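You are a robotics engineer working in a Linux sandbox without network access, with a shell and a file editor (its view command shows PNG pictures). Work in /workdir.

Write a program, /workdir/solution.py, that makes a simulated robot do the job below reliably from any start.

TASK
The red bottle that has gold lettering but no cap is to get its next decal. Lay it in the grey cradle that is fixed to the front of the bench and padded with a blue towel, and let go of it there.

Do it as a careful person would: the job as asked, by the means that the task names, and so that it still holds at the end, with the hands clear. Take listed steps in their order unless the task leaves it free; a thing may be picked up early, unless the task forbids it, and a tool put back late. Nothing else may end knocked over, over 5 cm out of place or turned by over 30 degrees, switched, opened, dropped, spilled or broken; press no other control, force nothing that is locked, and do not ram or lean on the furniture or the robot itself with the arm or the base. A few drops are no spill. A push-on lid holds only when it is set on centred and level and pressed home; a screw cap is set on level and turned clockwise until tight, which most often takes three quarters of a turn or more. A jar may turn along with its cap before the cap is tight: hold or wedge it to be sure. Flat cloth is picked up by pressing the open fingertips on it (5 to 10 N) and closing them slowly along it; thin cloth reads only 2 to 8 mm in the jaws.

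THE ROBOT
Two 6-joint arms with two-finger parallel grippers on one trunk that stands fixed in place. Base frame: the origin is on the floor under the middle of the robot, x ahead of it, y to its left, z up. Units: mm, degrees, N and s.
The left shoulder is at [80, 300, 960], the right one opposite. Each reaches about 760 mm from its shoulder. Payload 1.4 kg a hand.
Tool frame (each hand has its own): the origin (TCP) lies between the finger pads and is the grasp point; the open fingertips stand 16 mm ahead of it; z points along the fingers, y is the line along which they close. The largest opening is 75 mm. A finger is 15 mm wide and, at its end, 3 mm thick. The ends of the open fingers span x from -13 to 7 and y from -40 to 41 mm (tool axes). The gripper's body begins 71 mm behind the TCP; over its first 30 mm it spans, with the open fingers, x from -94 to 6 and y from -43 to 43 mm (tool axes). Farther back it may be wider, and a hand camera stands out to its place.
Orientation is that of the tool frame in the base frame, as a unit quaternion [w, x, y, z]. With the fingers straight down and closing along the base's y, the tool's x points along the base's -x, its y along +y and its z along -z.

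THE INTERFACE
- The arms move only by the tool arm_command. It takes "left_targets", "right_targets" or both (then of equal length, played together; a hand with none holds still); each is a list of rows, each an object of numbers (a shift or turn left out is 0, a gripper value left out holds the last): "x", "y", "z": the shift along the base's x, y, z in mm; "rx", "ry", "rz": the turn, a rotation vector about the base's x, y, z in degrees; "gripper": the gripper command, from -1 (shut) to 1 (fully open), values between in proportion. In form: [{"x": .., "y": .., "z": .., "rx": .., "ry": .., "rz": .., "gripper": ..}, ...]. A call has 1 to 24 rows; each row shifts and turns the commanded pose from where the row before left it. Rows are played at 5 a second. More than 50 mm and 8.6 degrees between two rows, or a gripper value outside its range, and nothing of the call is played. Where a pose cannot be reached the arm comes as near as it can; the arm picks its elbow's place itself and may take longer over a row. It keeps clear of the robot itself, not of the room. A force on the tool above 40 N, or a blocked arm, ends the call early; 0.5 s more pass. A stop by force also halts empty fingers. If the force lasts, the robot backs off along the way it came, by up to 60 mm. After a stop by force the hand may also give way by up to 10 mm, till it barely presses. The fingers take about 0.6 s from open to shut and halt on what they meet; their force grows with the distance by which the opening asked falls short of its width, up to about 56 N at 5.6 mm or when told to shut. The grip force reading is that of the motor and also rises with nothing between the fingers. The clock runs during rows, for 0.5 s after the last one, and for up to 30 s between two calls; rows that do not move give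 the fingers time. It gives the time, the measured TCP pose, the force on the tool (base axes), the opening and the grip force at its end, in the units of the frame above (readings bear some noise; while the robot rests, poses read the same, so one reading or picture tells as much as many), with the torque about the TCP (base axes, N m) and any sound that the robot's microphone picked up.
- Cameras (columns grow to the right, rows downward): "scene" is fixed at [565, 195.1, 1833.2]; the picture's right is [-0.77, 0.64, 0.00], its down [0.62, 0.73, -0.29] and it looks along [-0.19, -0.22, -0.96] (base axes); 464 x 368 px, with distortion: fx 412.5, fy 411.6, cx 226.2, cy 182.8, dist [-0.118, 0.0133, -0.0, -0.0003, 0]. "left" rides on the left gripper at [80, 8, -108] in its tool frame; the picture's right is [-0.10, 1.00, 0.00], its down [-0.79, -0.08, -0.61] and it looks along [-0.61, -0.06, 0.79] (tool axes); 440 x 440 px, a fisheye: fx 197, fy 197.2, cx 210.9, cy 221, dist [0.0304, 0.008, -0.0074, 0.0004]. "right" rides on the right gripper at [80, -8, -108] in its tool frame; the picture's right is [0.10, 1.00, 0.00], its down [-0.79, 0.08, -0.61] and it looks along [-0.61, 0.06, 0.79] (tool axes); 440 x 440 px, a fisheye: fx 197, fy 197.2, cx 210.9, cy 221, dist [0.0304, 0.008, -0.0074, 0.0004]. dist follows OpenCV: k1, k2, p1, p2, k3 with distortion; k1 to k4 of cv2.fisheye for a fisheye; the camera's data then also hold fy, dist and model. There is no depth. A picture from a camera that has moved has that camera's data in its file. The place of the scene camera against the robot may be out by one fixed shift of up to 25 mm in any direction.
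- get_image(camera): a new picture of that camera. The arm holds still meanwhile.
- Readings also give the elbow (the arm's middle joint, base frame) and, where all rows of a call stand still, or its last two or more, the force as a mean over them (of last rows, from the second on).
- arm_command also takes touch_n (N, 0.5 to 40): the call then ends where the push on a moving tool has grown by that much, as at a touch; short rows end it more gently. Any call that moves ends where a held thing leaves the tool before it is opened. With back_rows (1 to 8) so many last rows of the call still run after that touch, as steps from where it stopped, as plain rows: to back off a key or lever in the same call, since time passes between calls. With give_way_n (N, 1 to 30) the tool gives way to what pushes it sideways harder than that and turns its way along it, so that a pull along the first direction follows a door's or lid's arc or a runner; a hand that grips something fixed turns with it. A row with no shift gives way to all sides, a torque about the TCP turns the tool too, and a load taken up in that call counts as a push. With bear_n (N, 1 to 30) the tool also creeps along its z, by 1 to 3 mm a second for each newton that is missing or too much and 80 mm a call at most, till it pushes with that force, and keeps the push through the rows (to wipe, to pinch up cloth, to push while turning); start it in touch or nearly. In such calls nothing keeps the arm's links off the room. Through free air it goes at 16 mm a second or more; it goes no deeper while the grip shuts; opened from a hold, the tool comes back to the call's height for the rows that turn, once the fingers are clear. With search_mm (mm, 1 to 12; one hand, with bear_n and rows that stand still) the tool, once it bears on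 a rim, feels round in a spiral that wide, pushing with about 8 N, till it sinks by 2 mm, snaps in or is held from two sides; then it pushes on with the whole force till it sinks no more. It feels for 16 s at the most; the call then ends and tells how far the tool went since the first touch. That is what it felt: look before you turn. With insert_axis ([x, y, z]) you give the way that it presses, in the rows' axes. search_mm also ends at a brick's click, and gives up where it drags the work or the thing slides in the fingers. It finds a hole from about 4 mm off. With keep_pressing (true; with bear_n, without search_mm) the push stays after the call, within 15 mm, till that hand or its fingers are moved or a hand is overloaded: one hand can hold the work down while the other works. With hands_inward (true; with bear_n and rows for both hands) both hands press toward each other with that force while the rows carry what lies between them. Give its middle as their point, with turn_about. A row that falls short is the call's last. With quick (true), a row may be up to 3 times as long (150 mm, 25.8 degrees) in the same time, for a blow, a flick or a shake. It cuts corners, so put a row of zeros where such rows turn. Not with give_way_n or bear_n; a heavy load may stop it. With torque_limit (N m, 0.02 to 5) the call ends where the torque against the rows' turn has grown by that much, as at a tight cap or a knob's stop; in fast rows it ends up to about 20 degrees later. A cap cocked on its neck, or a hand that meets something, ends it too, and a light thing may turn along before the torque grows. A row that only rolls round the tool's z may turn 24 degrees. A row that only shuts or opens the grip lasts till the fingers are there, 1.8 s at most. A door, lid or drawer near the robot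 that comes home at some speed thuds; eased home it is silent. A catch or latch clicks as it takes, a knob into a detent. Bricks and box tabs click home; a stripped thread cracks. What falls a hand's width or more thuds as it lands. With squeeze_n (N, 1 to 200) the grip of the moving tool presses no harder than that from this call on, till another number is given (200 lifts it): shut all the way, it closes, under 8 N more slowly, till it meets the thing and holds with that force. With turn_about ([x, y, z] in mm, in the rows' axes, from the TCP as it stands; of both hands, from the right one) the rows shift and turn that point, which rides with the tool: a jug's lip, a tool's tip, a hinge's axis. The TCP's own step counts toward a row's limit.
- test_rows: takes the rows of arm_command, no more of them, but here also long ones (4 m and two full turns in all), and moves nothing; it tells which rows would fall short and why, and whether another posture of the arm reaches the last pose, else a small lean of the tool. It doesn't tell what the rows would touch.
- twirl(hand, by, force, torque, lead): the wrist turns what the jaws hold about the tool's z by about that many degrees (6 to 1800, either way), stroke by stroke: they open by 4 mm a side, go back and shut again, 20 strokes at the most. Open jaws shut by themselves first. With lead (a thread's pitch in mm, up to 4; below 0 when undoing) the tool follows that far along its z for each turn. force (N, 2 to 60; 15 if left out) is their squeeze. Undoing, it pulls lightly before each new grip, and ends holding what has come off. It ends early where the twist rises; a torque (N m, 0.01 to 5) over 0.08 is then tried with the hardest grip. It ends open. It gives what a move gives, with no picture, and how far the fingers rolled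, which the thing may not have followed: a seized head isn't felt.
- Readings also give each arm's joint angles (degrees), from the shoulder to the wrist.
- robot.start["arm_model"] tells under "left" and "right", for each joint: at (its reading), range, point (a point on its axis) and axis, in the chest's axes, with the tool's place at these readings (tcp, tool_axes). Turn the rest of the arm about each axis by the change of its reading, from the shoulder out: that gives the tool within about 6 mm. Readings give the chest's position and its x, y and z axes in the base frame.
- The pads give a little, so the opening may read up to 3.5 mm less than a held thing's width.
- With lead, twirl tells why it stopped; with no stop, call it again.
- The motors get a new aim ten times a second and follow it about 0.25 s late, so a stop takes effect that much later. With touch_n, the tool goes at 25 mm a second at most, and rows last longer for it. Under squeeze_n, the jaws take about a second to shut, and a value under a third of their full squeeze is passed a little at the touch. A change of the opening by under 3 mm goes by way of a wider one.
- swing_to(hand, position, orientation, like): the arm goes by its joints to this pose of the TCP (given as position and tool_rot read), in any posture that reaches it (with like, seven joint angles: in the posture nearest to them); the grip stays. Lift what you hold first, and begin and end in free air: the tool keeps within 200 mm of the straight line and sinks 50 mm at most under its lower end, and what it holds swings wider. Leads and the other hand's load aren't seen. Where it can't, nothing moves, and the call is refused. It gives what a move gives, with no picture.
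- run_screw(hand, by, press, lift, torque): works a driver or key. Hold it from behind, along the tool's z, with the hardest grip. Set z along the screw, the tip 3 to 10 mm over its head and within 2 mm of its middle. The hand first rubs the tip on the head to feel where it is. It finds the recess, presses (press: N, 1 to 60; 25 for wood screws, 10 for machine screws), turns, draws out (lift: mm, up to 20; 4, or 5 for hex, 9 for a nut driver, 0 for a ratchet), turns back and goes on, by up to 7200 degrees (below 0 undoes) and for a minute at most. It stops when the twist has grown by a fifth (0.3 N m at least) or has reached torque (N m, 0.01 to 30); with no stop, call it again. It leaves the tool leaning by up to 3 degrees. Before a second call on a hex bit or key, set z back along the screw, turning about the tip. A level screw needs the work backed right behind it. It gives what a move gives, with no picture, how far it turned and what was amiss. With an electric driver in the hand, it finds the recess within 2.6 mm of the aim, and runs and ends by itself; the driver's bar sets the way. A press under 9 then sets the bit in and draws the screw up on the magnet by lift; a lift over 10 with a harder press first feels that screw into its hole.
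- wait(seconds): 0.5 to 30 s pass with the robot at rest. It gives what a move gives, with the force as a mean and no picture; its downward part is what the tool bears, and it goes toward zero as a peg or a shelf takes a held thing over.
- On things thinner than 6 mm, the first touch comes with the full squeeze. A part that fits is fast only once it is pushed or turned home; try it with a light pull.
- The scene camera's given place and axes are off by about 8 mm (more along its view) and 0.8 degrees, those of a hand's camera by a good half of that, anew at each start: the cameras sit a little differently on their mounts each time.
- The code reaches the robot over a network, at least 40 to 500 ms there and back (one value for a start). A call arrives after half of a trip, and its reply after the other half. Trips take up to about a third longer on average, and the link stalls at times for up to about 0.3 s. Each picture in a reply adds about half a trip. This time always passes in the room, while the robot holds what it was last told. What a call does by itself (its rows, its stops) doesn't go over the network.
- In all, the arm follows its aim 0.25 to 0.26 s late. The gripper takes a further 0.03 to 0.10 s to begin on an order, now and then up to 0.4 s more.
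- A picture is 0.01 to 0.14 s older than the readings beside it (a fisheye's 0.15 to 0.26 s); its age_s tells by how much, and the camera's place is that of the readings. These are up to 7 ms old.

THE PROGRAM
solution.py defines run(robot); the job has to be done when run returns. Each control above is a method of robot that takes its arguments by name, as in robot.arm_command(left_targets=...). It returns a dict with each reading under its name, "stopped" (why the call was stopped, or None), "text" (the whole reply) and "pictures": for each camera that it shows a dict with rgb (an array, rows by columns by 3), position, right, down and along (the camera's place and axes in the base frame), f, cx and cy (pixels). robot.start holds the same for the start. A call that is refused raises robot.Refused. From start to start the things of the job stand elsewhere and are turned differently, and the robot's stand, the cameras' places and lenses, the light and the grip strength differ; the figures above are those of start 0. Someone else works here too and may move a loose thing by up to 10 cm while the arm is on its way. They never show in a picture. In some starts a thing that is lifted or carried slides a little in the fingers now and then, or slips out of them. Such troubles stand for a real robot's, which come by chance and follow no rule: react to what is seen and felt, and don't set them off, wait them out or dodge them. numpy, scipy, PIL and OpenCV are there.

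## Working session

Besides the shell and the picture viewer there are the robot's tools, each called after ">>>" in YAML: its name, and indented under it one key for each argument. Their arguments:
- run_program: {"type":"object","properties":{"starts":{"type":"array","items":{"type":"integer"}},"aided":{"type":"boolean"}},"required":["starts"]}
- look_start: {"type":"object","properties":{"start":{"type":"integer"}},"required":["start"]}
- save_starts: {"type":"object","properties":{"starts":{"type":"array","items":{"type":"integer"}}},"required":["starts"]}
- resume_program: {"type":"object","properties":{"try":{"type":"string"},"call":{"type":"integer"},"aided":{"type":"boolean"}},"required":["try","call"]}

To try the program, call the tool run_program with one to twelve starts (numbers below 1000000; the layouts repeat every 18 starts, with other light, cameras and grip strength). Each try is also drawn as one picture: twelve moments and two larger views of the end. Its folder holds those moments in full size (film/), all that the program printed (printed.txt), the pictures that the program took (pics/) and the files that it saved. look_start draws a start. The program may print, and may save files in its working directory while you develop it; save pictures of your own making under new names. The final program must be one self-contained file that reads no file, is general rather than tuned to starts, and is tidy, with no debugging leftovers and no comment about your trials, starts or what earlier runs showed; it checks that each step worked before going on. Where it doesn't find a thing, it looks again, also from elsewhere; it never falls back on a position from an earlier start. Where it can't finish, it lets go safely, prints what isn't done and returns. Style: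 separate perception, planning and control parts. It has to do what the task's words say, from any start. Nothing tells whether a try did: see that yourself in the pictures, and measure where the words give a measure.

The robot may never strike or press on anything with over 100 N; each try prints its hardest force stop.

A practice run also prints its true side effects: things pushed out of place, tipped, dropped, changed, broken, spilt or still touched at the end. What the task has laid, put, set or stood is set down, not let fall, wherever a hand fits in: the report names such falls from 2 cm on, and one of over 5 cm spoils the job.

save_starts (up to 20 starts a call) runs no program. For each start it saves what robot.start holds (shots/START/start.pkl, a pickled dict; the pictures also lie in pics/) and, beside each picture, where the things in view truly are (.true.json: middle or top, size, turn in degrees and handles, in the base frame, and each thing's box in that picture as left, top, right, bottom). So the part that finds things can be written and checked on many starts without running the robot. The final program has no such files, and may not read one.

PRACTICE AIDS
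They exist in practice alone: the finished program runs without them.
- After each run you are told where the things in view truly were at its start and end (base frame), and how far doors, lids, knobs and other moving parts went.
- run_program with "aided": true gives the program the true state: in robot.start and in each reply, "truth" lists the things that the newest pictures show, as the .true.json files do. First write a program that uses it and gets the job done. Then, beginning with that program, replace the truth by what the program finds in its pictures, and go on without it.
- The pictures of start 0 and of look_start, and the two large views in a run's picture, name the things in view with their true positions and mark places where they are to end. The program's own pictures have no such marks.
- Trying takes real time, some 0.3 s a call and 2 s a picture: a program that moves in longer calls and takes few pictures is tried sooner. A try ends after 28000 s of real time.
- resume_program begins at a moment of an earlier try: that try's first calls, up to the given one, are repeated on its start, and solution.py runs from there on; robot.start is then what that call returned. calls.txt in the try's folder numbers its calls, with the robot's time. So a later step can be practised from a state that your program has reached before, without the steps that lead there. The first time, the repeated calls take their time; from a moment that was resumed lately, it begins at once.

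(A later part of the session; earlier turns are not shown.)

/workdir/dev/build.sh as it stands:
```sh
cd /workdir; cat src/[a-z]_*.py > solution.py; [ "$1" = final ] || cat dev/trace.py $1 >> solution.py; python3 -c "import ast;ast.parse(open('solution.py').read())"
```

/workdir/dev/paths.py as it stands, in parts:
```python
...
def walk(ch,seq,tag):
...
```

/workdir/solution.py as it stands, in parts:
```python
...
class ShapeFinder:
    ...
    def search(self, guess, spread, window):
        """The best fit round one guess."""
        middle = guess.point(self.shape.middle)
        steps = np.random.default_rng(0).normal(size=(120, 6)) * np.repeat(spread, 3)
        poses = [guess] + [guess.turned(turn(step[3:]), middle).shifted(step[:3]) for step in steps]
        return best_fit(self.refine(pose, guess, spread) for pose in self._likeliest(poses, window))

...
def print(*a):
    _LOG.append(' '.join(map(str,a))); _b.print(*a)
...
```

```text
truly, at the end (base frame, mm): decorated bottle middle [532.0, -54.0, 971.0], turned -81.0 degrees; bottle cradle top [525.0, -56.0, 912.0], turned -90.0 degrees; gold stripe decal middle [441.0, -242.0, 880.0], its own corners [[441.0, -137.0, 880.0], [434.0, -348.0, 880.0], [441.0, -348.0, 880.0], [448.0, -137.0, 880.0]], 100% lying open; small rubber squeegee middle [477.0, -177.0, 883.0], turned -180.0 degrees; blue towel middle [455.0, -47.0, 914.0], its own corners [[504.0, 16.0, 905.0], [505.0, -112.0, 914.0], [503.0, -106.0, 923.0], [495.0, 24.0, 913.0]], 51% lying open; band decal sheet middle [616.0, -289.0, 923.0], its own corners [[499.0, -183.0, 922.0], [483.0, -372.0, 923.0], [732.0, -394.0, 923.0], [748.0, -205.0, 923.0]], 100% lying open; band decal sheet middle [616.0, -296.0, 922.0], its own corners [[494.0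, -198.0, 922.0], [489.0, -388.0, 923.0], [738.0, -394.0, 923.0], [743.0, -204.0, 923.0]], 100% lying open; lid middle [625.0, 565.0, 1090.0], turned -90.0 degrees; beige tub middle [628.0, -333.0, 899.0], turned -90.0 degrees; large rubber squeegee middle [599.0, 149.0, 883.0], turned -76.0 degrees; black tray middle [658.0, -306.0, 917.0], turned -90.0 degrees
Done: the bottle lies in the cradle and the hands are clear.

start 304: the program ran to its end; ended at 107 s after 67 calls; force stops 0; side effects: none; picture: runs/026_start304/film.png
truly, at the start (base frame, mm): decorated bottle middle [482.0, 291.0, 982.0], turned 92.0 degrees; bottle cradle top [425.0, -56.0, 912.0], turned -90.0 degrees; large rubber squeegee middle [499.0, 149.0, 883.0], turned -76.0 degrees; gold stripe decal middle [341.0, -242.0, 880.0], its own corners [[341.0, -137.0, 880.0], [334.0, -348.0, 880.0], [341.0, -348.0, 880.0], [348.0, -137.0, 880.0]], 100% lying open; bottle swab middle [506.0, 449.0, 886.0], turned 15.0 degrees; beige tub middle [528.0, -333.0, 899.0], turned -90.0 degrees; band decal sheet middle [516.0, -296.0, 922.0], its own corners [[394.0, -198.0, 922.0], [389.0, -388.0, 923.0], [638.0, -394.0, 923.0], [643.0, -204.0, 923.0]], 100% lying open; band decal sheet middle [516.0, -289.0, 923.0], its own corners [[399.0, -183.0, 922.0], [383.0, -372.0, 923.0], [632.0, -394.0, 923.0], [648.0, -205.0, 923.0]], 100% lying open; drinking flask middle [525.0, 565.0, 989.0], turned -90.0 degrees; lid middle [525.0, 565.0, 1090.0], turned -90.0 degrees; small rubber squeegee middle [377.0, -177.0, 883.0], turned -180.0 degrees; wipe sachet middle [569.0, 506.0, 882.0]; blue towel middle [355.0, -47.0, 914.0], its own corners [[403.0, 17.0, 905.0], [405.0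, -112.0, 914.0], [402.0, -104.0, 923.0], [395.0, 25.0, 911.0]], 51% lying open; black tray middle [558.0, -306.0, 917.0], turned -90.0 degrees; sponge middle [390.0, 650.0, 896.0]; bench scale middle [450.0, -795.0, 889.0], turned -90.0 degrees
truly, at the end (base frame, mm): decorated bottle middle [434.0, -57.0, 971.0], turned 80.0 degrees; bottle cradle top [425.0, -56.0, 912.0], turned -90.0 degrees; gold stripe decal middle [341.0, -242.0, 880.0], its own corners [[341.0, -137.0, 880.0], [334.0, -348.0, 880.0], [341.0, -348.0, 880.0], [348.0, -137.0, 880.0]], 100% lying open; small rubber squeegee middle [377.0, -177.0, 883.0], turned -180.0 degrees; band decal sheet middle [516.0, -289.0, 923.0], its own corners [[399.0, -183.0, 922.0], [383.0, -372.0, 923.0], [632.0, -394.0, 923.0], [648.0, -205.0, 923.0]], 100% lying open; band decal sheet middle [516.0, -296.0, 922.0], its own corners [[394.0, -198.0, 922.0], [389.0, -388.0, 923.0], [638.0, -394.0, 923.0], [643.0, -204.0, 923.0]], 100% lying open; beige tub middle [528.0, -333.0, 899.0], turned -90.0 degrees; lid middle [525.0, 565.0, 1090.0], turned -90.0 degrees; black tray middle [558.0, -306.0, 917.0], turned -90.0 degrees; blue towel middle [355.0, -47.0, 914.0], its own corners [[403.0, 16.0, 905.0], [405.0, -112.0, 913.0], [403.0, -105.0, 923.0], [394.0, 25.0, 912.0]], 51% lying open; large rubber squeegee middle [499.0, 149.0, 883.0], turned -76.0 degrees; drinking flask middle [525.0, 565.0, 989.0], turned -90.0 degrees; stripe decal sheet middle [625.0, -308.0, 922.0], its own corners [[539.0, -200.0, 922.0], [551.0, -425.0, 922.0], [711.0, -416.0, 922.0], [699.0, -192.0, 922.0]], 100% lying open; seal decal middle [598.0, -134.0, 936.0], its own corners [[575.0, -128.0, 937.0], [592.0, -157.0, 936.0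], [621.0, -140.0, 937.0], [604.0, -111.0, 936.0]], 100% lying open; bottle swab middle [506.0, 449.0, 886.0], turned 15.0 degrees; wipe sachet middle [569.0, 506.0, 882.0]
truly, parts that move: bench scale tare button slides from 0 (shut) to 2 (open) mm: -0 at the start, -0 to -0 on the way, -0 at the end
Done: the bottle lies in the cradle and the hands are clear.

start 305: the program ran to its end; ended at 147 s after 84 calls; force stops 0; side effects: none; picture: runs/026_start305/film.png
truly, at the start (base frame, mm): decorated bottle middle [419.0, 239.0, 982.0], turned 62.0 degrees; bottle cradle top [475.0, -56.0, 912.0], turned -90.0 degrees; gold stripe decal middle [391.0, -242.0, 880.0], its own corners [[391.0, -137.0, 880.0], [384.0, -348.0, 880.0], [391.0, -348.0, 880.0], [398.0, -137.0, 880.0]], 100% lying open; band decal sheet middle [566.0, -289.0, 923.0], its own corners [[449.0, -183.0, 922.0], [433.0, -372.0, 923.0], [682.0, -394.0, 923.0], [698.0, -205.0, 923.0]], 100% lying open; band decal sheet middle [566.0, -296.0, 922.0], its own corners [[444.0, -198.0, 922.0], [439.0, -388.0, 923.0], [688.0, -394.0, 923.0], [693.0, -204.0, 923.0]], 100% lying open; blue towel middle [405.0, -47.0, 914.0], its own corners [[453.0, 17.0, 905.0], [455.0, -112.0, 914.0], [452.0, -104.0, 923.0], [445.0, 25.0, 911.0]], 51% lying open; beige tub middle [578.0, -333.0, 899.0], turned -90.0 degrees; black tray middle [608.0, -306.0, 917.0], turned -90.0 degrees; sponge middle [440.0, 650.0, 896.0]; bottle swab middle [556.0, 449.0, 886.0], turned 15.0 degrees; large rubber squeegee middle [549.0, 149.0, 883.0], turned -76.0 degrees; wipe sachet middle [619.0, 506.0, 882.0]; drinking flask middle [575.0, 565.0, 989.0], turned -90.0 degrees; stripe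 decal sheet middle [675.0, -308.0, 922.0], its own corners [[589.0, -200.0, 922.0], [601.0, -425.0, 922.0], [761.0, -416.0, 922.0], [749.0, -192.0, 922.0]], 100% lying open; seal decal middle [648.0, -134.0, 936.0], its own corners [[625.0, -128.0, 937.0], [642.0, -157.0, 936.0], [671.0, -140.0, 937.0], [654.0, -111.0, 936.0]], 100% lying open; lid middle [575.0, 565.0, 1090.0], turned -90.0 degrees
truly, at the end (base frame, mm): decorated bottle middle [484.0, -58.0, 971.0], turned 71.0 degrees; bottle cradle top [475.0, -56.0, 912.0], turned -90.0 degrees; gold stripe decal middle [391.0, -242.0, 880.0], its own corners [[391.0, -137.0, 880.0], [384.0, -348.0, 880.0], [391.0, -348.0, 880.0], [398.0, -137.0, 880.0]], 100% lying open; small rubber squeegee middle [427.0, -177.0, 883.0], turned -180.0 degrees; band decal sheet middle [566.0, -289.0, 923.0], its own corners [[449.0, -183.0, 922.0], [433.0, -372.0, 923.0], [682.0, -394.0, 923.0], [698.0, -205.0, 923.0]], 100% lying open; band decal sheet middle [566.0, -296.0, 922.0], its own corners [[444.0, -198.0, 922.0], [439.0, -388.0, 923.0], [688.0, -394.0, 923.0], [693.0, -204.0, 923.0]], 100% lying open; blue towel middle [405.0, -47.0, 914.0], its own corners [[453.0, 16.0, 905.0], [455.0, -112.0, 914.0], [452.0, -105.0, 923.0], [444.0, 25.0, 912.0]], 51% lying open; beige tub middle [578.0, -333.0, 899.0], turned -90.0 degrees; black tray middle [608.0, -306.0, 917.0], turned -90.0 degrees; lid middle [575.0, 565.0, 1090.0], turned -90.0 degrees; large rubber squeegee middle [549.0, 149.0, 883.0], turned -76.0 degrees; drinking flask middle [575.0, 565.0, 989.0], turned -90.0 degrees; stripe decal sheet middle [675.0, -308.0, 922.0], its own corners [[589.0, -200.0, 922.0], [601.0, -425.0, 922.0], [761.0, -416.0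, 922.0], [749.0, -192.0, 922.0]], 100% lying open; seal decal middle [648.0, -134.0, 936.0], its own corners [[625.0, -128.0, 937.0], [642.0, -157.0, 936.0], [671.0, -140.0, 937.0], [654.0, -111.0, 936.0]], 100% lying open; bottle swab middle [556.0, 449.0, 886.0], turned 15.0 degrees
Done: the bottle lies in the cradle and the hands are clear.

start 306: the program ran to its end; ended at 94 s after 61 calls; force stops 0; side effects: none; picture: runs/026_start306/film.png
truly, at the start (base frame, mm): decorated bottle middle [582.0, 205.0, 982.0], turned -18.0 degrees; bottle cradle top [475.0, -106.0, 912.0], turned -90.0 degrees; gold stripe decal middle [391.0, -292.0, 880.0], its own corners [[391.0, -187.0, 880.0], [384.0, -398.0, 880.0], [391.0, -398.0, 880.0], [398.0, -187.0, 880.0]], 100% lying open; small rubber squeegee middle [427.0, -227.0, 883.0], turned -180.0 degrees; blue towel middle [405.0, -97.0, 914.0], its own corners [[453.0, -33.0, 905.0], [455.0, -162.0, 914.0], [452.0, -154.0, 923.0], [445.0, -25.0, 911.0]], 51% lying open; band decal sheet middle [566.0, -339.0, 923.0], its own corners [[449.0, -233.0, 922.0], [433.0, -422.0, 923.0], [682.0, -444.0, 923.0], [698.0, -255.0, 923.0]], 100% lying open; band decal sheet middle [566.0, -346.0, 922.0], its own corners [[444.0, -248.0, 922.0], [439.0, -438.0, 923.0], [688.0, -444.0, 923.0], [693.0, -254.0, 923.0]], 100% lying open; beige tub middle [578.0, -383.0, 899.0], turned -90.0 degrees; black tray middle [608.0, -356.0, 917.0], turned -90.0 degrees; large rubber squeegee middle [549.0, 99.0, 883.0], turned -76.0 degrees; bottle swab middle [556.0, 399.0, 886.0], turned 15.0 degrees; sponge middle [440.0, 600.0, 896.0]; drinking flask middle [575.0, 515.0, 989.0], turned -90.0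 degrees; seal decal middle [648.0, -184.0, 936.0], its own corners [[625.0, -178.0, 937.0], [642.0, -207.0, 936.0], [671.0, -190.0, 937.0], [654.0, -161.0, 936.0]], 100% lying open; stripe decal sheet middle [675.0, -358.0, 922.0], its own corners [[589.0, -250.0, 922.0], [601.0, -475.0, 922.0], [761.0, -466.0, 922.0], [749.0, -242.0, 922.0]], 100% lying open; pink tub middle [690.0, -177.0, 906.0], turned -101.0 degrees
truly, at the end (base frame, mm): decorated bottle middle [483.0, -105.0, 971.0], turned -67.0 degrees; bottle cradle top [475.0, -106.0, 912.0], turned -90.0 degrees; gold stripe decal middle [391.0, -292.0, 880.0], its own corners [[391.0, -187.0, 880.0], [384.0, -398.0, 880.0], [391.0, -398.0, 880.0], [398.0, -187.0, 880.0]], 100% lying open; small rubber squeegee middle [427.0, -227.0, 883.0], turned -180.0 degrees; blue towel middle [405.0, -97.0, 914.0], its own corners [[454.0, -34.0, 905.0], [455.0, -162.0, 913.0], [452.0, -155.0, 923.0], [444.0, -26.0, 912.0]], 51% lying open; lid middle [575.0, 515.0, 1090.0], turned -90.0 degrees; band decal sheet middle [566.0, -339.0, 923.0], its own corners [[449.0, -233.0, 922.0], [433.0, -422.0, 923.0], [682.0, -444.0, 923.0], [698.0, -255.0, 923.0]], 100% lying open; band decal sheet middle [566.0, -346.0, 922.0], its own corners [[444.0, -248.0, 922.0], [439.0, -438.0, 923.0], [688.0, -444.0, 923.0], [693.0, -254.0, 923.0]], 100% lying open; beige tub middle [578.0, -383.0, 899.0], turned -90.0 degrees; drinking flask middle [575.0, 515.0, 989.0], turned -90.0 degrees; black tray middle [608.0, -356.0, 917.0], turned -90.0 degrees; large rubber squeegee middle [549.0, 99.0, 883.0], turned -76.0 degrees; bottle swab middle [556.0, 399.0, 886.0], turned 15.0 degrees; seal decal middle [648.0, -184.0, 936.0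], its own corners [[625.0, -178.0, 937.0], [642.0, -207.0, 936.0], [671.0, -190.0, 937.0], [654.0, -161.0, 936.0]], 100% lying open; wipe sachet middle [619.0, 456.0, 882.0]; stripe decal sheet middle [675.0, -358.0, 922.0], its own corners [[589.0, -250.0, 922.0], [601.0, -475.0, 922.0], [761.0, -466.0, 922.0], [749.0, -242.0, 922.0]], 100% lying open
Done: the bottle lies in the cradle and the hands are clear.

start 307: the program ran to its end; ended at 142 s after 84 calls; force stops 0; side effects: none; picture: runs/026_start307/film.png
truly, at the start (base frame, mm): decorated bottle middle [550.0, 247.0, 982.0], turned 14.0 degrees; bottle cradle top [475.0, -106.0, 912.0], turned -90.0 degrees; gold stripe decal middle [391.0, -292.0, 880.0], its own corners [[391.0, -187.0, 880.0], [384.0, -398.0, 880.0], [391.0, -398.0, 880.0], [398.0, -187.0, 880.0]], 100% lying open; small rubber squeegee middle [427.0, -227.0, 883.0], turned -180.0 degrees; blue towel middle [405.0, -97.0, 914.0], its own corners [[453.0, -33.0, 905.0], [455.0, -162.0, 914.0], [452.0, -154.0, 923.0], [445.0, -25.0, 911.0]], 51% lying open; band decal sheet middle [566.0, -339.0, 923.0], its own corners [[449.0, -233.0, 922.0], [433.0, -422.0, 923.0], [682.0, -444.0, 923.0], [698.0, -255.0, 923.0]], 100% lying open; band decal sheet middle [566.0, -346.0, 922.0], its own corners [[444.0, -248.0, 922.0], [439.0, -438.0, 923.0], [688.0, -444.0, 923.0], [693.0, -254.0, 923.0]], 100% lying open; beige tub middle [578.0, -383.0, 899.0], turned -90.0 degrees; black tray middle [608.0, -356.0, 917.0], turned -90.0 degrees; large rubber squeegee middle [549.0, 99.0, 883.0], turned -76.0 degrees; bottle swab middle [556.0, 399.0, 886.0], turned 15.0 degrees; sponge middle [440.0, 600.0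, 896.0]; wipe sachet middle [619.0, 456.0, 882.0]; drinking flask middle [575.0, 515.0, 989.0], turned -90.0 degrees; seal decal middle [648.0, -184.0, 936.0], its own corners [[625.0, -178.0, 937.0], [642.0, -207.0, 936.0], [671.0, -190.0, 937.0], [654.0, -161.0, 936.0]], 100% lying open; stripe decal sheet middle [675.0, -358.0, 922.0], its own corners [[589.0, -250.0, 922.0], [601.0, -475.0, 922.0], [761.0, -466.0, 922.0], [749.0, -242.0, 922.0]], 100% lying open
truly, at the end (base frame, mm): decorated bottle middle [485.0, -106.0, 971.0], turned -32.0 degrees; bottle cradle top [475.0, -106.0, 912.0], turned -90.0 degrees; gold stripe decal middle [391.0, -292.0, 880.0], its own corners [[391.0, -187.0, 880.0], [384.0, -398.0, 880.0], [391.0, -398.0, 880.0], [398.0, -187.0, 880.0]], 100% lying open; small rubber squeegee middle [427.0, -227.0, 883.0], turned -180.0 degrees; blue towel middle [405.0, -97.0, 914.0], its own corners [[454.0, -34.0, 905.0], [455.0, -162.0, 914.0], [452.0, -155.0, 923.0], [444.0, -25.0, 912.0]], 51% lying open; lid middle [575.0, 515.0, 1090.0], turned -90.0 degrees; band decal sheet middle [566.0, -339.0, 923.0], its own corners [[449.0, -233.0, 922.0], [433.0, -422.0, 923.0], [682.0, -444.0, 923.0], [698.0, -255.0, 923.0]], 100% lying open; band decal sheet middle [566.0, -346.0, 922.0], its own corners [[444.0, -248.0, 922.0], [439.0, -438.0, 923.0], [688.0, -444.0, 923.0], [693.0, -254.0, 923.0]], 100% lying open; beige tub middle [578.0, -383.0, 899.0], turned -90.0 degrees; drinking flask middle [575.0, 515.0, 989.0], turned -90.0 degrees; black tray middle [608.0, -356.0, 917.0], turned -90.0 degrees; large rubber squeegee middle [549.0, 99.0, 883.0], turned -76.0 degrees; bottle swab middle [556.0, 399.0, 886.0], turned 15.0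 degrees; seal decal middle [648.0, -184.0, 936.0], its own corners [[625.0, -178.0, 937.0], [642.0, -207.0, 936.0], [671.0, -190.0, 937.0], [654.0, -161.0, 936.0]], 100% lying open
Done: the bottle lies in the cradle and the hands are clear.

start 308: the program ran to its end; ended at 115 s after 65 calls; force stops 0; side effects: none; picture: runs/026_start308/film.png
truly, at the start (base frame, mm): decorated bottle middle [660.0, 251.0, 982.0], turned -46.0 degrees; bottle cradle top [525.0, -56.0, 912.0], turned -90.0 degrees; gold stripe decal middle [441.0, -242.0, 880.0], its own corners [[441.0, -137.0, 880.0], [434.0, -348.0, 880.0], [441.0, -348.0, 880.0], [448.0, -137.0, 880.0]], 100% lying open; small rubber squeegee middle [477.0, -177.0, 883.0], turned -180.0 degrees; blue towel middle [455.0, -47.0, 914.0], its own corners [[503.0, 17.0, 905.0], [505.0, -112.0, 914.0], [502.0, -104.0, 923.0], [495.0, 25.0, 911.0]], 51% lying open; band decal sheet middle [616.0, -289.0, 923.0], its own corners [[499.0, -183.0, 922.0], [483.0, -372.0, 923.0], [732.0, -394.0, 923.0], [748.0, -205.0, 923.0]], 100% lying open; band decal sheet middle [616.0, -296.0, 922.0], its own corners [[494.0, -198.0, 922.0], [489.0, -388.0, 923.0], [738.0, -394.0, 923.0], [743.0, -204.0, 923.0]], 100% lying open; beige tub middle [628.0, -333.0, 899.0], turned -90.0 degrees; large rubber squeegee middle [599.0, 149.0, 883.0], turned -76.0 degrees; black tray middle [658.0, -306.0, 917.0], turned -90.0 degrees; bottle swab middle [606.0, 449.0, 886.0], turned 15.0 degrees; sponge middle [490.0, 650.0, 896.0]; wipe sachet middle [669.0, 506.0, 882.0]; stripe decal sheet middle [725.0, -308.0, 922.0], its own corners [[639.0, -200.0, 922.0], [651.0, -425.0, 922.0], [811.0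, -416.0, 922.0], [799.0, -192.0, 922.0]], 100% lying open; drinking flask middle [625.0, 565.0, 989.0], turned -90.0 degrees; seal decal middle [698.0, -134.0, 936.0], its own corners [[675.0, -128.0, 937.0], [692.0, -157.0, 936.0], [721.0, -140.0, 937.0], [704.0, -111.0, 936.0]], 100% lying open
truly, at the end (base frame, mm): decorated bottle middle [533.0, -55.0, 971.0], turned -85.0 degrees; bottle cradle top [525.0, -56.0, 912.0], turned -90.0 degrees; gold stripe decal middle [441.0, -242.0, 880.0], its own corners [[441.0, -137.0, 880.0], [434.0, -348.0, 880.0], [441.0, -348.0, 880.0], [448.0, -137.0, 880.0]], 100% lying open; small rubber squeegee middle [477.0, -177.0, 883.0], turned -180.0 degrees; blue towel middle [455.0, -47.0, 914.0], its own corners [[504.0, 16.0, 905.0], [505.0, -112.0, 914.0], [502.0, -105.0, 923.0], [495.0, 24.0, 912.0]], 51% lying open; band decal sheet middle [616.0, -289.0, 923.0], its own corners [[499.0, -183.0, 922.0], [483.0, -372.0, 923.0], [732.0, -394.0, 923.0], [748.0, -205.0, 923.0]], 100% lying open; band decal sheet middle [616.0, -296.0, 922.0], its own corners [[494.0, -198.0, 922.0], [489.0, -388.0, 923.0], [738.0, -394.0, 923.0], [743.0, -204.0, 923.0]], 100% lying open; beige tub middle [628.0, -333.0, 899.0], turned -90.0 degrees; lid middle [625.0, 565.0, 1090.0], turned -90.0 degrees; black tray middle [658.0, -306.0, 917.0], turned -90.0 degrees; large rubber squeegee middle [599.0, 149.0, 883.0], turned -76.0 degrees
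Done: the bottle lies in the cradle and the hands are clear.

start 309: the program ran to its end; ended at 116 s after 76 calls; force stops 0; side effects: none; picture: runs/026_start309/film.png
truly, at the start (base frame, mm): decorated bottle middle [469.0, 299.0, 982.0], turned 174.0 degrees; bottle cradle top [525.0, -6.0, 912.0], turned -90.0 degrees; gold stripe decal middle [441.0, -192.0, 880.0], its own corners [[441.0, -87.0, 880.0], [434.0, -298.0, 880.0], [441.0, -298.0, 880.0], [448.0, -87.0, 880.0]], 100% lying open; small rubber squeegee middle [477.0, -127.0, 883.0], turned -180.0 degrees; sponge middle [490.0, 700.0, 896.0]; band decal sheet middle [616.0, -246.0, 922.0], its own corners [[494.0, -148.0, 922.0], [489.0, -338.0, 923.0], [738.0, -344.0, 923.0], [743.0, -154.0, 923.0]], 100% lying open; band decal sheet middle [616.0, -239.0, 923.0], its own corners [[499.0, -133.0, 922.0], [483.0, -322.0, 923.0], [732.0, -344.0, 923.0], [748.0, -155.0, 923.0]], 100% lying open; beige tub middle [628.0, -283.0, 899.0], turned -90.0 degrees; wad of backing paper middle [447.0, 858.0, 898.0], turned -90.0 degrees; blue towel middle [455.0, 3.0, 914.0], its own corners [[503.0, 67.0, 905.0], [505.0, -62.0, 914.0], [502.0, -54.0, 923.0], [495.0, 75.0, 911.0]], 51% lying open; black tray middle [658.0, -256.0, 917.0], turned -90.0 degrees; bottle swab middle [606.0, 499.0, 886.0], turned 15.0 degrees; wad of backing paper middle [471.0, 928.0, 898.0], turned -90.0 degrees; stripe decal sheet middle [725.0, -258.0, 922.0], its own corners [[639.0, -150.0, 922.0], [651.0, -375.0, 922.0], [811.0, -366.0, 922.0], [799.0, -142.0, 922.0]], 100% lying open
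truly, at the end (base frame, mm): decorated bottle middle [535.0, -6.0, 971.0], turned 116.0 degrees; bottle cradle top [525.0, -6.0, 912.0], turned -90.0 degrees; gold stripe decal middle [441.0, -192.0, 880.0], its own corners [[441.0, -87.0, 880.0], [434.0, -298.0, 880.0], [441.0, -298.0, 880.0], [448.0, -87.0, 880.0]], 100% lying open; small rubber squeegee middle [477.0, -127.0, 883.0], turned -180.0 degrees; blue towel middle [455.0, 2.0, 914.0], its own corners [[504.0, 66.0, 905.0], [505.0, -62.0, 914.0], [502.0, -56.0, 923.0], [495.0, 74.0, 913.0]], 51% lying open; band decal sheet middle [616.0, -246.0, 922.0], its own corners [[494.0, -148.0, 922.0], [489.0, -338.0, 923.0], [738.0, -344.0, 923.0], [743.0, -154.0, 923.0]], 100% lying open; band decal sheet middle [616.0, -239.0, 923.0], its own corners [[499.0, -133.0, 922.0], [483.0, -322.0, 923.0], [732.0, -344.0, 923.0], [748.0, -155.0, 923.0]], 100% lying open; large rubber squeegee middle [599.0, 199.0, 883.0], turned -76.0 degrees; beige tub middle [628.0, -283.0, 899.0], turned -90.0 degrees; black tray middle [658.0, -256.0, 917.0], turned -90.0 degrees
Done: the bottle lies in the cradle and the hands are clear.

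start 310: the program ran to its end; ended at 110 s after 69 calls; force stops 0; side effects: none; picture: runs/026_start310/film.png
truly, at the start (base frame, mm): decorated bottle middle [496.0, 242.0, 982.0], turned 163.0 degrees; bottle cradle top [425.0, -106.0, 912.0], turned -90.0 degrees; gold stripe decal middle [341.0, -292.0, 880.0], its own corners [[341.0, -187.0, 880.0], [334.0, -398.0, 880.0], [341.0, -398.0, 880.0], [348.0, -187.0, 880.0]], 100% lying open; bottle swab middle [506.0, 399.0, 886.0], turned 15.0 degrees; drinking flask middle [525.0, 515.0, 989.0], turned -90.0 degrees; lid middle [525.0, 515.0, 1090.0], turned -90.0 degrees; small rubber squeegee middle [377.0, -227.0, 883.0], turned -180.0 degrees; large rubber squeegee middle [499.0, 99.0, 883.0], turned -76.0 degrees; band decal sheet middle [516.0, -346.0, 922.0], its own corners [[394.0, -248.0, 922.0], [389.0, -438.0, 923.0], [638.0, -444.0, 923.0], [643.0, -254.0, 923.0]], 100% lying open; band decal sheet middle [516.0, -339.0, 923.0], its own corners [[399.0, -233.0, 922.0], [383.0, -422.0, 923.0], [632.0, -444.0, 923.0], [648.0, -255.0, 923.0]], 100% lying open; beige tub middle [528.0, -383.0, 899.0], turned -90.0 degrees; sponge middle [390.0, 600.0, 896.0]; wipe sachet middle [569.0, 456.0, 882.0]; black tray middle [558.0, -356.0, 917.0], turned -90.0 degrees; blue towel middle [355.0, -97.0, 914.0], its own corners [[403.0, -33.0, 905.0], [405.0, -162.0, 914.0], [402.0, -154.0, 923.0], [395.0, -25.0, 911.0]], 51% lying open; stripe decal sheet middle [625.0, -358.0, 922.0], its own corners [[539.0, -250.0, 922.0], [551.0, -475.0, 922.0], [711.0, -466.0, 922.0], [699.0, -242.0, 922.0]], 100% lying open
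truly, at the end (base frame, mm): decorated bottle middle [432.0, -106.0, 971.0], turned 104.0 degrees; bottle cradle top [425.0, -106.0, 912.0], turned -90.0 degrees; gold stripe decal middle [341.0, -292.0, 880.0], its own corners [[341.0, -187.0, 880.0], [334.0, -398.0, 880.0], [341.0, -398.0, 880.0], [348.0, -187.0, 880.0]], 100% lying open; small rubber squeegee middle [377.0, -227.0, 883.0], turned -180.0 degrees; lid middle [525.0, 515.0, 1090.0], turned -90.0 degrees; band decal sheet middle [516.0, -339.0, 923.0], its own corners [[399.0, -233.0, 922.0], [383.0, -422.0, 923.0], [632.0, -444.0, 923.0], [648.0, -255.0, 923.0]], 100% lying open; band decal sheet middle [516.0, -346.0, 922.0], its own corners [[394.0, -248.0, 922.0], [389.0, -438.0, 923.0], [638.0, -444.0, 923.0], [643.0, -254.0, 923.0]], 100% lying open; blue towel middle [355.0, -98.0, 914.0], its own corners [[404.0, -34.0, 905.0], [405.0, -162.0, 914.0], [402.0, -157.0, 923.0], [395.0, -27.0, 914.0]], 51% lying open; beige tub middle [528.0, -383.0, 899.0], turned -90.0 degrees; drinking flask middle [525.0, 515.0, 989.0], turned -90.0 degrees; black tray middle [558.0, -356.0, 917.0], turned -90.0 degrees; bottle swab middle [506.0, 399.0, 886.0], turned 15.0 degrees; seal decal middle [598.0, -184.0, 936.0], its own corners [[575.0, -178.0, 937.0], [592.0, -207.0, 936.0], [621.0, -190.0, 937.0], [604.0, -161.0, 936.0]], 100% lying open; large rubber squeegee middle [499.0, 99.0, 883.0], turned -76.0 degrees; sponge middle [390.0, 600.0, 896.0]; stripe decal sheet middle [625.0, -358.0, 922.0], its own corners [[539.0, -250.0, 922.0], [551.0, -475.0, 922.0], [711.0, -466.0, 922.0], [699.0, -242.0, 922.0]], 100% lying open
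Done: the bottle lies in the cradle and the hands are clear.

start 311: the program ran to its end; ended at 121 s after 75 calls; force stops 0; side effects: none; picture: runs/026_start311/film.png
truly, at the start (base frame, mm): decorated bottle middle [620.0, 310.0, 982.0], turned 176.0 degrees; bottle cradle top [525.0, -56.0, 912.0], turned -90.0 degrees; gold stripe decal middle [441.0, -242.0, 880.0], its own corners [[441.0, -137.0, 880.0], [434.0, -348.0, 880.0], [441.0, -348.0, 880.0], [448.0, -137.0, 880.0]], 100% lying open; small rubber squeegee middle [477.0, -177.0, 883.0], turned -180.0 degrees; blue towel middle [455.0, -47.0, 914.0], its own corners [[503.0, 17.0, 905.0], [505.0, -112.0, 914.0], [502.0, -104.0, 923.0], [495.0, 25.0, 911.0]], 51% lying open; band decal sheet middle [616.0, -289.0, 923.0], its own corners [[499.0, -183.0, 922.0], [483.0, -372.0, 923.0], [732.0, -394.0, 923.0], [748.0, -205.0, 923.0]], 100% lying open; band decal sheet middle [616.0, -296.0, 922.0], its own corners [[494.0, -198.0, 922.0], [489.0, -388.0, 923.0], [738.0, -394.0, 923.0], [743.0, -204.0, 923.0]], 100% lying open; beige tub middle [628.0, -333.0, 899.0], turned -90.0 degrees; large rubber squeegee middle [599.0, 149.0, 883.0], turned -76.0 degrees; black tray middle [658.0, -306.0, 917.0], turned -90.0 degrees; bottle swab middle [606.0, 449.0, 886.0], turned 15.0 degrees; sponge middle [490.0, 650.0, 896.0]; wipe sachet middle [669.0, 506.0, 882.0]; stripe decal sheet middle [725.0, -308.0, 922.0], its own corners [[639.0, -200.0, 922.0], [651.0, -425.0, 922.0], [811.0, -416.0, 922.0], [799.0, -192.0, 922.0]], 100% lying open; drinking flask middle [625.0, 565.0, 989.0], turned -90.0 degrees; seal decal middle [698.0, -134.0, 936.0], its own corners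 [[675.0, -128.0, 937.0], [692.0, -157.0, 936.0], [721.0, -140.0, 937.0], [704.0, -111.0, 936.0]], 100% lying open
truly, at the end (base frame, mm): decorated bottle middle [532.0, -58.0, 971.0], turned 111.0 degrees; bottle cradle top [525.0, -56.0, 912.0], turned -90.0 degrees; gold stripe decal middle [441.0, -242.0, 880.0], its own corners [[441.0, -137.0, 880.0], [434.0, -348.0, 880.0], [441.0, -348.0, 880.0], [448.0, -137.0, 880.0]], 100% lying open; small rubber squeegee middle [477.0, -177.0, 883.0], turned -180.0 degrees; blue towel middle [455.0, -48.0, 914.0], its own corners [[504.0, 16.0, 905.0], [505.0, -112.0, 914.0], [502.0, -106.0, 923.0], [495.0, 24.0, 913.0]], 51% lying open; band decal sheet middle [616.0, -289.0, 923.0], its own corners [[499.0, -183.0, 922.0], [483.0, -372.0, 923.0], [732.0, -394.0, 923.0], [748.0, -205.0, 923.0]], 100% lying open; band decal sheet middle [616.0, -296.0, 922.0], its own corners [[494.0, -198.0, 922.0], [489.0, -388.0, 923.0], [738.0, -394.0, 923.0], [743.0, -204.0, 923.0]], 100% lying open; beige tub middle [628.0, -333.0, 899.0], turned -90.0 degrees; lid middle [625.0, 565.0, 1090.0], turned -90.0 degrees; black tray middle [658.0, -306.0, 917.0], turned -90.0 degrees; large rubber squeegee middle [599.0, 149.0, 883.0], turned -76.0 degrees
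Done: the bottle lies in the cradle and the hands are clear.
```

```bash
cd /workdir; sh dev/build.sh final; grep -H '!!\|UNREACH' runs/026_*/trace.txt | cut -c1-160; python3 - <<'E'
import glob,re,collections
for f in sorted(glob.glob('/workdir/runs/026_*/trace.txt')):
    S=collections.OrderedDict(); step='cal'; g=''
    for l in open(f):
        if '>>' in l: step=l.split()[-1]
        m=re.search(r'fit#\d+ (\w+) ([\d.]+)',l)
        if m and m[1]!='Xchoose': S.setdefault(step[:4]+m[1][0],[]).append(float(m[2]))
        if 'gold' in l: g=l.split()[1]
    print(f.split('/')[-2][-3:],g,' '.join(f'{k}:{len(v)}/{min(v):.2f}' for k,v in S.items()))
E
python3 - <<'E'
import ast,re
s=open('/workdir/solution.py').read(); t=ast.parse(s)
names=set()
for n in ast.walk(t):
    if isinstance(n,(ast.FunctionDef,ast.ClassDef)): names.add(n.name)
    if isinstance(n,ast.Name) and isinstance(n.ctx,ast.Store): names.add(n.id)
    if isinstance(n,ast.alias): names.add(n.asname or n.name)
print('unused',[n for n in names if len(re.findall(r'\b'+n+r'\b',s))<2],'maxlen',max(map(len,s.split('\n'))),'lines',s.count('\n'))
print(re.findall(r'.*\b(?:trial|earlier|debug|truth|open\(|pickle|runs?\b).*',s))
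E
```

```text
300 0.102 calF:2/0.91 findB:1/0.96 pickB:2/0.86 handB:6/0.68 lay_C:1/0.84 lay_B:5/0.43 checC:1/0.88 checB:1/0.58
301 0.129 calF:2/0.93 findB:1/0.93 pickB:4/0.88 handB:6/0.70 lay_C:1/0.80 lay_B:7/0.40 checC:1/0.82 checB:1/0.57
302 0.131 calF:2/0.90 findB:1/0.98 pickB:3/0.88 handB:8/0.64 lay_C:1/0.77 lay_B:5/0.55 checC:1/0.84 checB:1/0.60
303 0.237 calF:2/0.95 findB:1/0.99 pickB:2/0.93 handB:7/0.66 lay_C:1/0.81 lay_B:6/0.48 checC:1/0.82 checB:1/0.72
304 0.096 calF:2/0.92 findB:1/0.97 pickB:3/0.92 handB:5/0.61 lay_C:1/0.80 lay_B:7/0.48 checC:1/0.86 checB:1/0.58
305 0.101 calF:2/0.92 findB:1/0.96 pickB:3/0.91 handB:7/0.66 lay_C:1/0.73 lay_B:7/0.46 checC:1/0.84 checB:1/0.62
306 0.114 calF:2/0.93 findB:1/0.99 pickB:2/0.93 handB:5/0.71 lay_C:1/0.83 lay_B:5/0.42 checC:1/0.85 checB:1/0.60
307 0.135 calF:4/0.68 findB:1/0.98 pickB:4/0.92 handB:6/0.73 lay_C:1/0.83 lay_B:5/0.48 checC:1/0.86 checB:1/0.70
308 0.263 calF:2/0.92 findB:1/0.97 pickB:3/0.90 handB:5/0.62 lay_C:1/0.78 lay_B:6/0.53 checC:1/0.86 checB:1/0.70
309 0.149 calF:2/0.89 findB:1/0.80 pickB:3/0.84 handB:6/0.72 lay_C:1/0.84 lay_B:5/0.38 checC:1/0.85 checB:1/0.52
310 0.145 calF:2/0.92 findB:1/0.97 pickB:2/0.91 handB:6/0.67 lay_C:1/0.83 lay_B:5/0.49 checC:1/0.89 checB:1/0.57
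311 0.165 calF:2/0.92 findB:1/0.97 pickB:2/0.94 handB:6/0.70 lay_C:1/0.77 lay_B:8/0.48 checC:1/0.81 checB:1/0.62
unused ['__matmul__', 'run'] maxlen 115 lines 1132
["# Where the bottle's axis runs when it rests in the cradle, in the cradle's frame.", 'def run(robot):']
```

```bash
cd /workdir && cat src/b_vision.py
```

```text
# ------------------------------------------------------------------------------------------
# Perception: cameras, and the fitting of known shapes to edges
# ------------------------------------------------------------------------------------------

class View:
    """One picture with its camera model."""

    FISHEYE_RIM = 1.08  # usable radius of a fisheye picture, in focal lengths

    def __init__(self, picture):
        self.rgb = np.asarray(picture["rgb"], np.float32)
        axes = np.array([picture["right"], picture["down"], picture["along"]], float).T
        self.pose = Pose(np.array(picture["position"], float), turn(turn_vector(axes)))
        self.focal = np.array([picture["f"], picture.get("fy", picture["f"])])
        self.centre = np.array([picture["cx"], picture["cy"]])
        self.fisheye = picture.get("model") == "fisheye"
        k = picture.get("dist", np.zeros(5))
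        if self.fisheye:
            self.angles = t = np.linspace(0, 1.6, 800)
            self.radii = t * (1 + k[0] * t**2 + k[1] * t**4 + k[2] * t**6 + k[3] * t**8)
        else:
            self.angles = np.linspace(0, 0.85, 800)
            t = np.tan(self.angles)
            self.radii = t * (1 + k[0] * t**2 + k[1] * t**4 + k[4] * t**6)

    def project(self, points):
        local = self.pose.local(points)
        angle = np.arctan2(np.linalg.norm(local[..., :2], axis=-1), local[..., 2])
        radius = np.interp(angle, self.angles, self.radii)
        return self.centre + self.focal * unit(local[..., :2]) * radius[..., None]

    def ray(self, pixel):
        flat = (np.asarray(pixel) - self.centre) / self.focal
        angle = np.interp(np.linalg.norm(flat), self.radii, self.angles)
        return self.pose.axes @ np.r_[unit(flat) * np.sin(angle), np.cos(angle)]

    def at_height(self, pixel, height):
        """Where the pixel's ray comes down to this height; far off if it does not."""
        ray = self.ray(pixel)
        return self.pose.origin + ray * (height - self.pose.origin[2]) / min(ray[2], -0.02)

    def shows(self, pixels):
        size = np.array(self.rgb.shape[1::-1])
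        inside = np.all((pixels > 2) & (pixels < size - 3), axis=-1)
        if self.fisheye:
            inside &= np.linalg.norm((pixels - self.centre) / self.focal, axis=-1) < self.FISHEYE_RIM
        return inside


def sample(image, pixels):
    return map_coordinates(image.astype(np.float32, copy=False), [pixels[..., 1], pixels[..., 0]],
                           order=1, mode="nearest")


def redness(view):
    """Saturates early, so that shade and gloss on a red thing make no edges."""
    red, green, blue = np.moveaxis(view.rgb, 2, 0)
    return np.tanh(np.maximum(red - (green + blue) / 2, 0) / 40) / 2


def yellowness(view):
    red, green, blue = np.moveaxis(view.rgb, 2, 0)
    return (green - blue) / (red + 60)


def darkness(view):
    return -np.sqrt(view.rgb.mean(axis=2)) / 5


def red_mask(view):
    red, green, blue = np.moveaxis(view.rgb, 2, 0)
    return (red > 1.9 * green + 12) & (red > 1.5 * blue + 8)


def blue_mask(view):
    red, green, blue = np.moveaxis(view.rgb, 2, 0)
    return (blue > 2.2 * red + 8) & (blue > 1.5 * green + 4)


class Polylines:
    """A dark thing's edges. Seen from the camera, the thing lies to the left of each line."""

    shade = staticmethod(darkness)

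    def __init__(self, lines, spacing):
        points, tangents = [], []
        for line in map(np.array, lines):
            for start, end in zip(line, line[1:]):
                count = max(1, round(np.linalg.norm(end - start) / spacing))
                points += [start + (end - start) * (i + 0.5) / count for i in range(count)]
                tangents += [end - start] * count
        self.points, self.tangents = np.array(points), np.array(tangents)
        self.middle = self.points.mean(axis=0)

    def outline(self, eye):
        """Edge points and their outward normals, all in the shape's own frame."""
        return self.points, unit(np.cross(self.points - eye, self.tangents))


class RedSolid:
    """A red solid of revolution about z, given by rows of height and radius."""

    shade = staticmethod(redness)

    def __init__(self, profile, spacing):
        self.profile = np.array(profile, float)
        self.middle = UP * self.profile[-1, 0] / 2
        pieces = np.diff(self.profile, axis=0)
        self.slopes = np.r_[-np.pi / 2, np.arctan2(-pieces[:, 1], pieces[:, 0])]
        flank = []
        for start, piece, slope in zip(self.profile, pieces, self.slopes[1:]):
            count = max(1, round(np.linalg.norm(piece) / spacing))
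            flank += [np.r_[start + piece * (i + 0.5) / count, slope] for i in range(count)]
        self.flank = np.array(flank)

    def outline(self, eye):
        """Silhouette points and their outward normals, all in the shape's own frame."""
        distance = np.hypot(eye[0], eye[1]) + 1e-6
        height, radius, slope = self.flank.T
        cosine = (radius + np.tan(slope) * (height - eye[2])) / distance
        rows = [np.c_[self.flank, np.arccos(np.clip(cosine, -1, 1))][np.abs(cosine) < 1]]
        around = np.radians(np.arange(4, 180, 8))
        for (height, radius), below, above in zip(self.profile, self.slopes, self.slopes[1:]):
            slope = np.arctan((distance * np.cos(around) - radius) / (height - eye[2] + 1e-6))
            rim = np.c_[np.tile([height, radius], (len(around), 1)), slope, around]
            rows.append(rim[(slope > below) & (slope < above)])
        rows = np.vstack(rows)
        height, radius, slope, around = np.vstack([rows, rows * [1, 1, 1, -1]]).T[..., None]
        around = around + np.arctan2(eye[1], eye[0])
        outward = np.cos(around) * AHEAD + np.sin(around) * LEFT
        return height * UP + radius * outward, np.cos(slope) * outward + np.sin(slope) * UP


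@dataclass
class Fit:
    pose: Pose
    support: float  # the share of the outline in view that lies on edges of the picture

    def pose_if(self, least_support):
        return self.pose if self.support >= least_support else None


def best_fit(fits):
    return max(fits, key=lambda fit: fit.support)


class ShapeFinder:
    """Fits one shape to one picture. A spread is a guess's uncertainty: (mm, degrees)."""

    LEAST_EDGE = 0.03

    def __init__(self, view, shape, hidden=None):
        self.view, self.shape, self.hidden = view, shape, hidden
        self.image = shape.shade(view)
        self.evidence = []  # of an edge at each pixel, for each of 16 outward directions
        down, right = np.gradient(cv2.GaussianBlur(self.image, (0, 0), 1.2))
        for angle in np.arange(16) * np.pi / 8:
            drop = -right * np.cos(angle) - down * np.sin(angle)
            across = right * np.sin(angle) - down * np.cos(angle)
            edge = np.maximum(drop - np.abs(across), 0)
            self.evidence.append(edge / (edge + 2 * self.LEAST_EDGE))

    def outline(self, pose):
        """The outline in view: points, their pixels and their outward normals in the picture."""
        points, normals = self.shape.outline(pose.local(self.view.pose.origin))
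        pixels = self.view.project(pose.point(points))
        outward = unit(self.view.project(pose.point(points + 0.2 * normals)) - pixels)
        seen = self.view.shows(pixels)
        if self.hidden is not None:
            seen &= sample(self.hidden, pixels) < 0.5
        return pose.point(points)[seen], pixels[seen], outward[seen]

    def edges(self, pixels, outward, reach):
        """How far along each normal the strongest edge lies, and whether there is one."""
        along = np.arange(-reach - 2, reach + 2.1, 0.5)
        values = sample(self.image, pixels[:, None] + along[:, None] * outward[:, None])
        drop = -2 * gaussian_filter1d(values, 1.5, axis=1, order=1)
        rows, best = np.arange(len(drop)), np.argmax(drop[:, 3:-3], axis=1) + 3
        before, peak, after = (drop[rows, best + i] for i in (-1, 0, 1))
        fine = np.clip(0.25 * (before - after) / (before - 2 * peak + after - 1e-9), -0.5, 0.5)
        return along[best] + fine, peak > self.LEAST_EDGE

    def refine(self, pose, guess, spread):
        """Robust least squares on the distances to the edges, with the guess as a prior."""
        prior = np.repeat(spread, 3) ** -2.0
        for reach in (5, 4, 3, 2, 2):
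            points, pixels, outward = self.outline(pose)
            if len(points) < 20:
                return Fit(pose, 0.0)
            miss, found = self.edges(pixels, outward, reach)
            middle = pose.point(self.shape.middle)
            motions = [*np.eye(3), *(np.cross(np.radians(axis), points - middle) for axis in np.eye(3))]
            slopes = np.column_stack([
                10 * np.sum((self.view.project(points + 0.1 * motion) - pixels) * outward, axis=1)
                for motion in motions])
            to_guess = np.r_[guess.point(self.shape.middle) - middle, pose.step_to(guess)[3:]]
            step = np.zeros(6)
            for scale in reach * np.array([1, 0.6, 0.4, 0.3, 0.2, 0.2]):
                weights = found / (1 + ((slopes @ step - miss) / scale) ** 2) ** 2 / (reach / 2) ** 2
                step = np.linalg.solve(slopes.T * weights @ slopes + np.diag(prior),
                                       slopes.T @ (weights * miss) + prior * to_guess)
            pose = pose.turned(turn(step[3:]), middle).shifted(step[:3])
        return Fit(pose, float(np.mean(found & (np.abs(slopes @ step - miss) < 0.8))))

    def search(self, guess, spread, window):
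        """The best fit round one guess."""
        middle = guess.point(self.shape.middle)
        steps = np.random.default_rng(0).normal(size=(120, 6)) * np.repeat(spread, 3)
        poses = [guess] + [guess.turned(turn(step[3:]), middle).shifted(step[:3]) for step in steps]
        return best_fit(self.refine(pose, guess, spread) for pose in self._likeliest(poses, window))

    def choose(self, guesses, spread, window):
        """The best fit among rival guesses."""
        return best_fit(self.refine(pose, pose, spread) for pose in self._likeliest(guesses, window))

    def _likeliest(self, poses, window):
        """The poses whose outlines match best when slid over the picture by up to window pixels."""
        evidence = [np.pad(layer, window) for layer in self.evidence]
        fits = sorted((self._slide(pose, evidence, window) for pose in poses), key=lambda fit: -fit.support)
        return [fit.pose for fit in fits[:10]]

    def _slide(self, pose, evidence, window):
        _, pixels, outward = self.outline(pose)
        if len(pixels) < 20:
            return Fit(pose, 0.0)
        size = 2 * window + 1
        score = np.zeros((size, size), np.float32)
        sectors = np.rint(np.arctan2(outward[:, 1], outward[:, 0]) * 8 / np.pi).astype(int)
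        for (column, row), sector in zip(np.rint(pixels).astype(int), sectors):
            score += evidence[sector][row:row + size, column:column + size]
        shift = np.array(cv2.minMaxLoc(score)[3]) - window
        middle = pixels.mean(axis=0)
        swing = turn_onto(self.view.ray(middle), self.view.ray(middle + shift))
        return Fit(pose.turned(swing, self.view.pose.origin), score.max() / len(pixels))
```

```bash
cd /workdir && ls && wc -l solution.py && python3 -c "import ast;ast.parse(open('solution.py').read())" && grep -n "open(\|truth\|trace\|save" solution.py | head
```

```text
dev
pics
runs
shots
solution.py
src
start0
1132 solution.py
```

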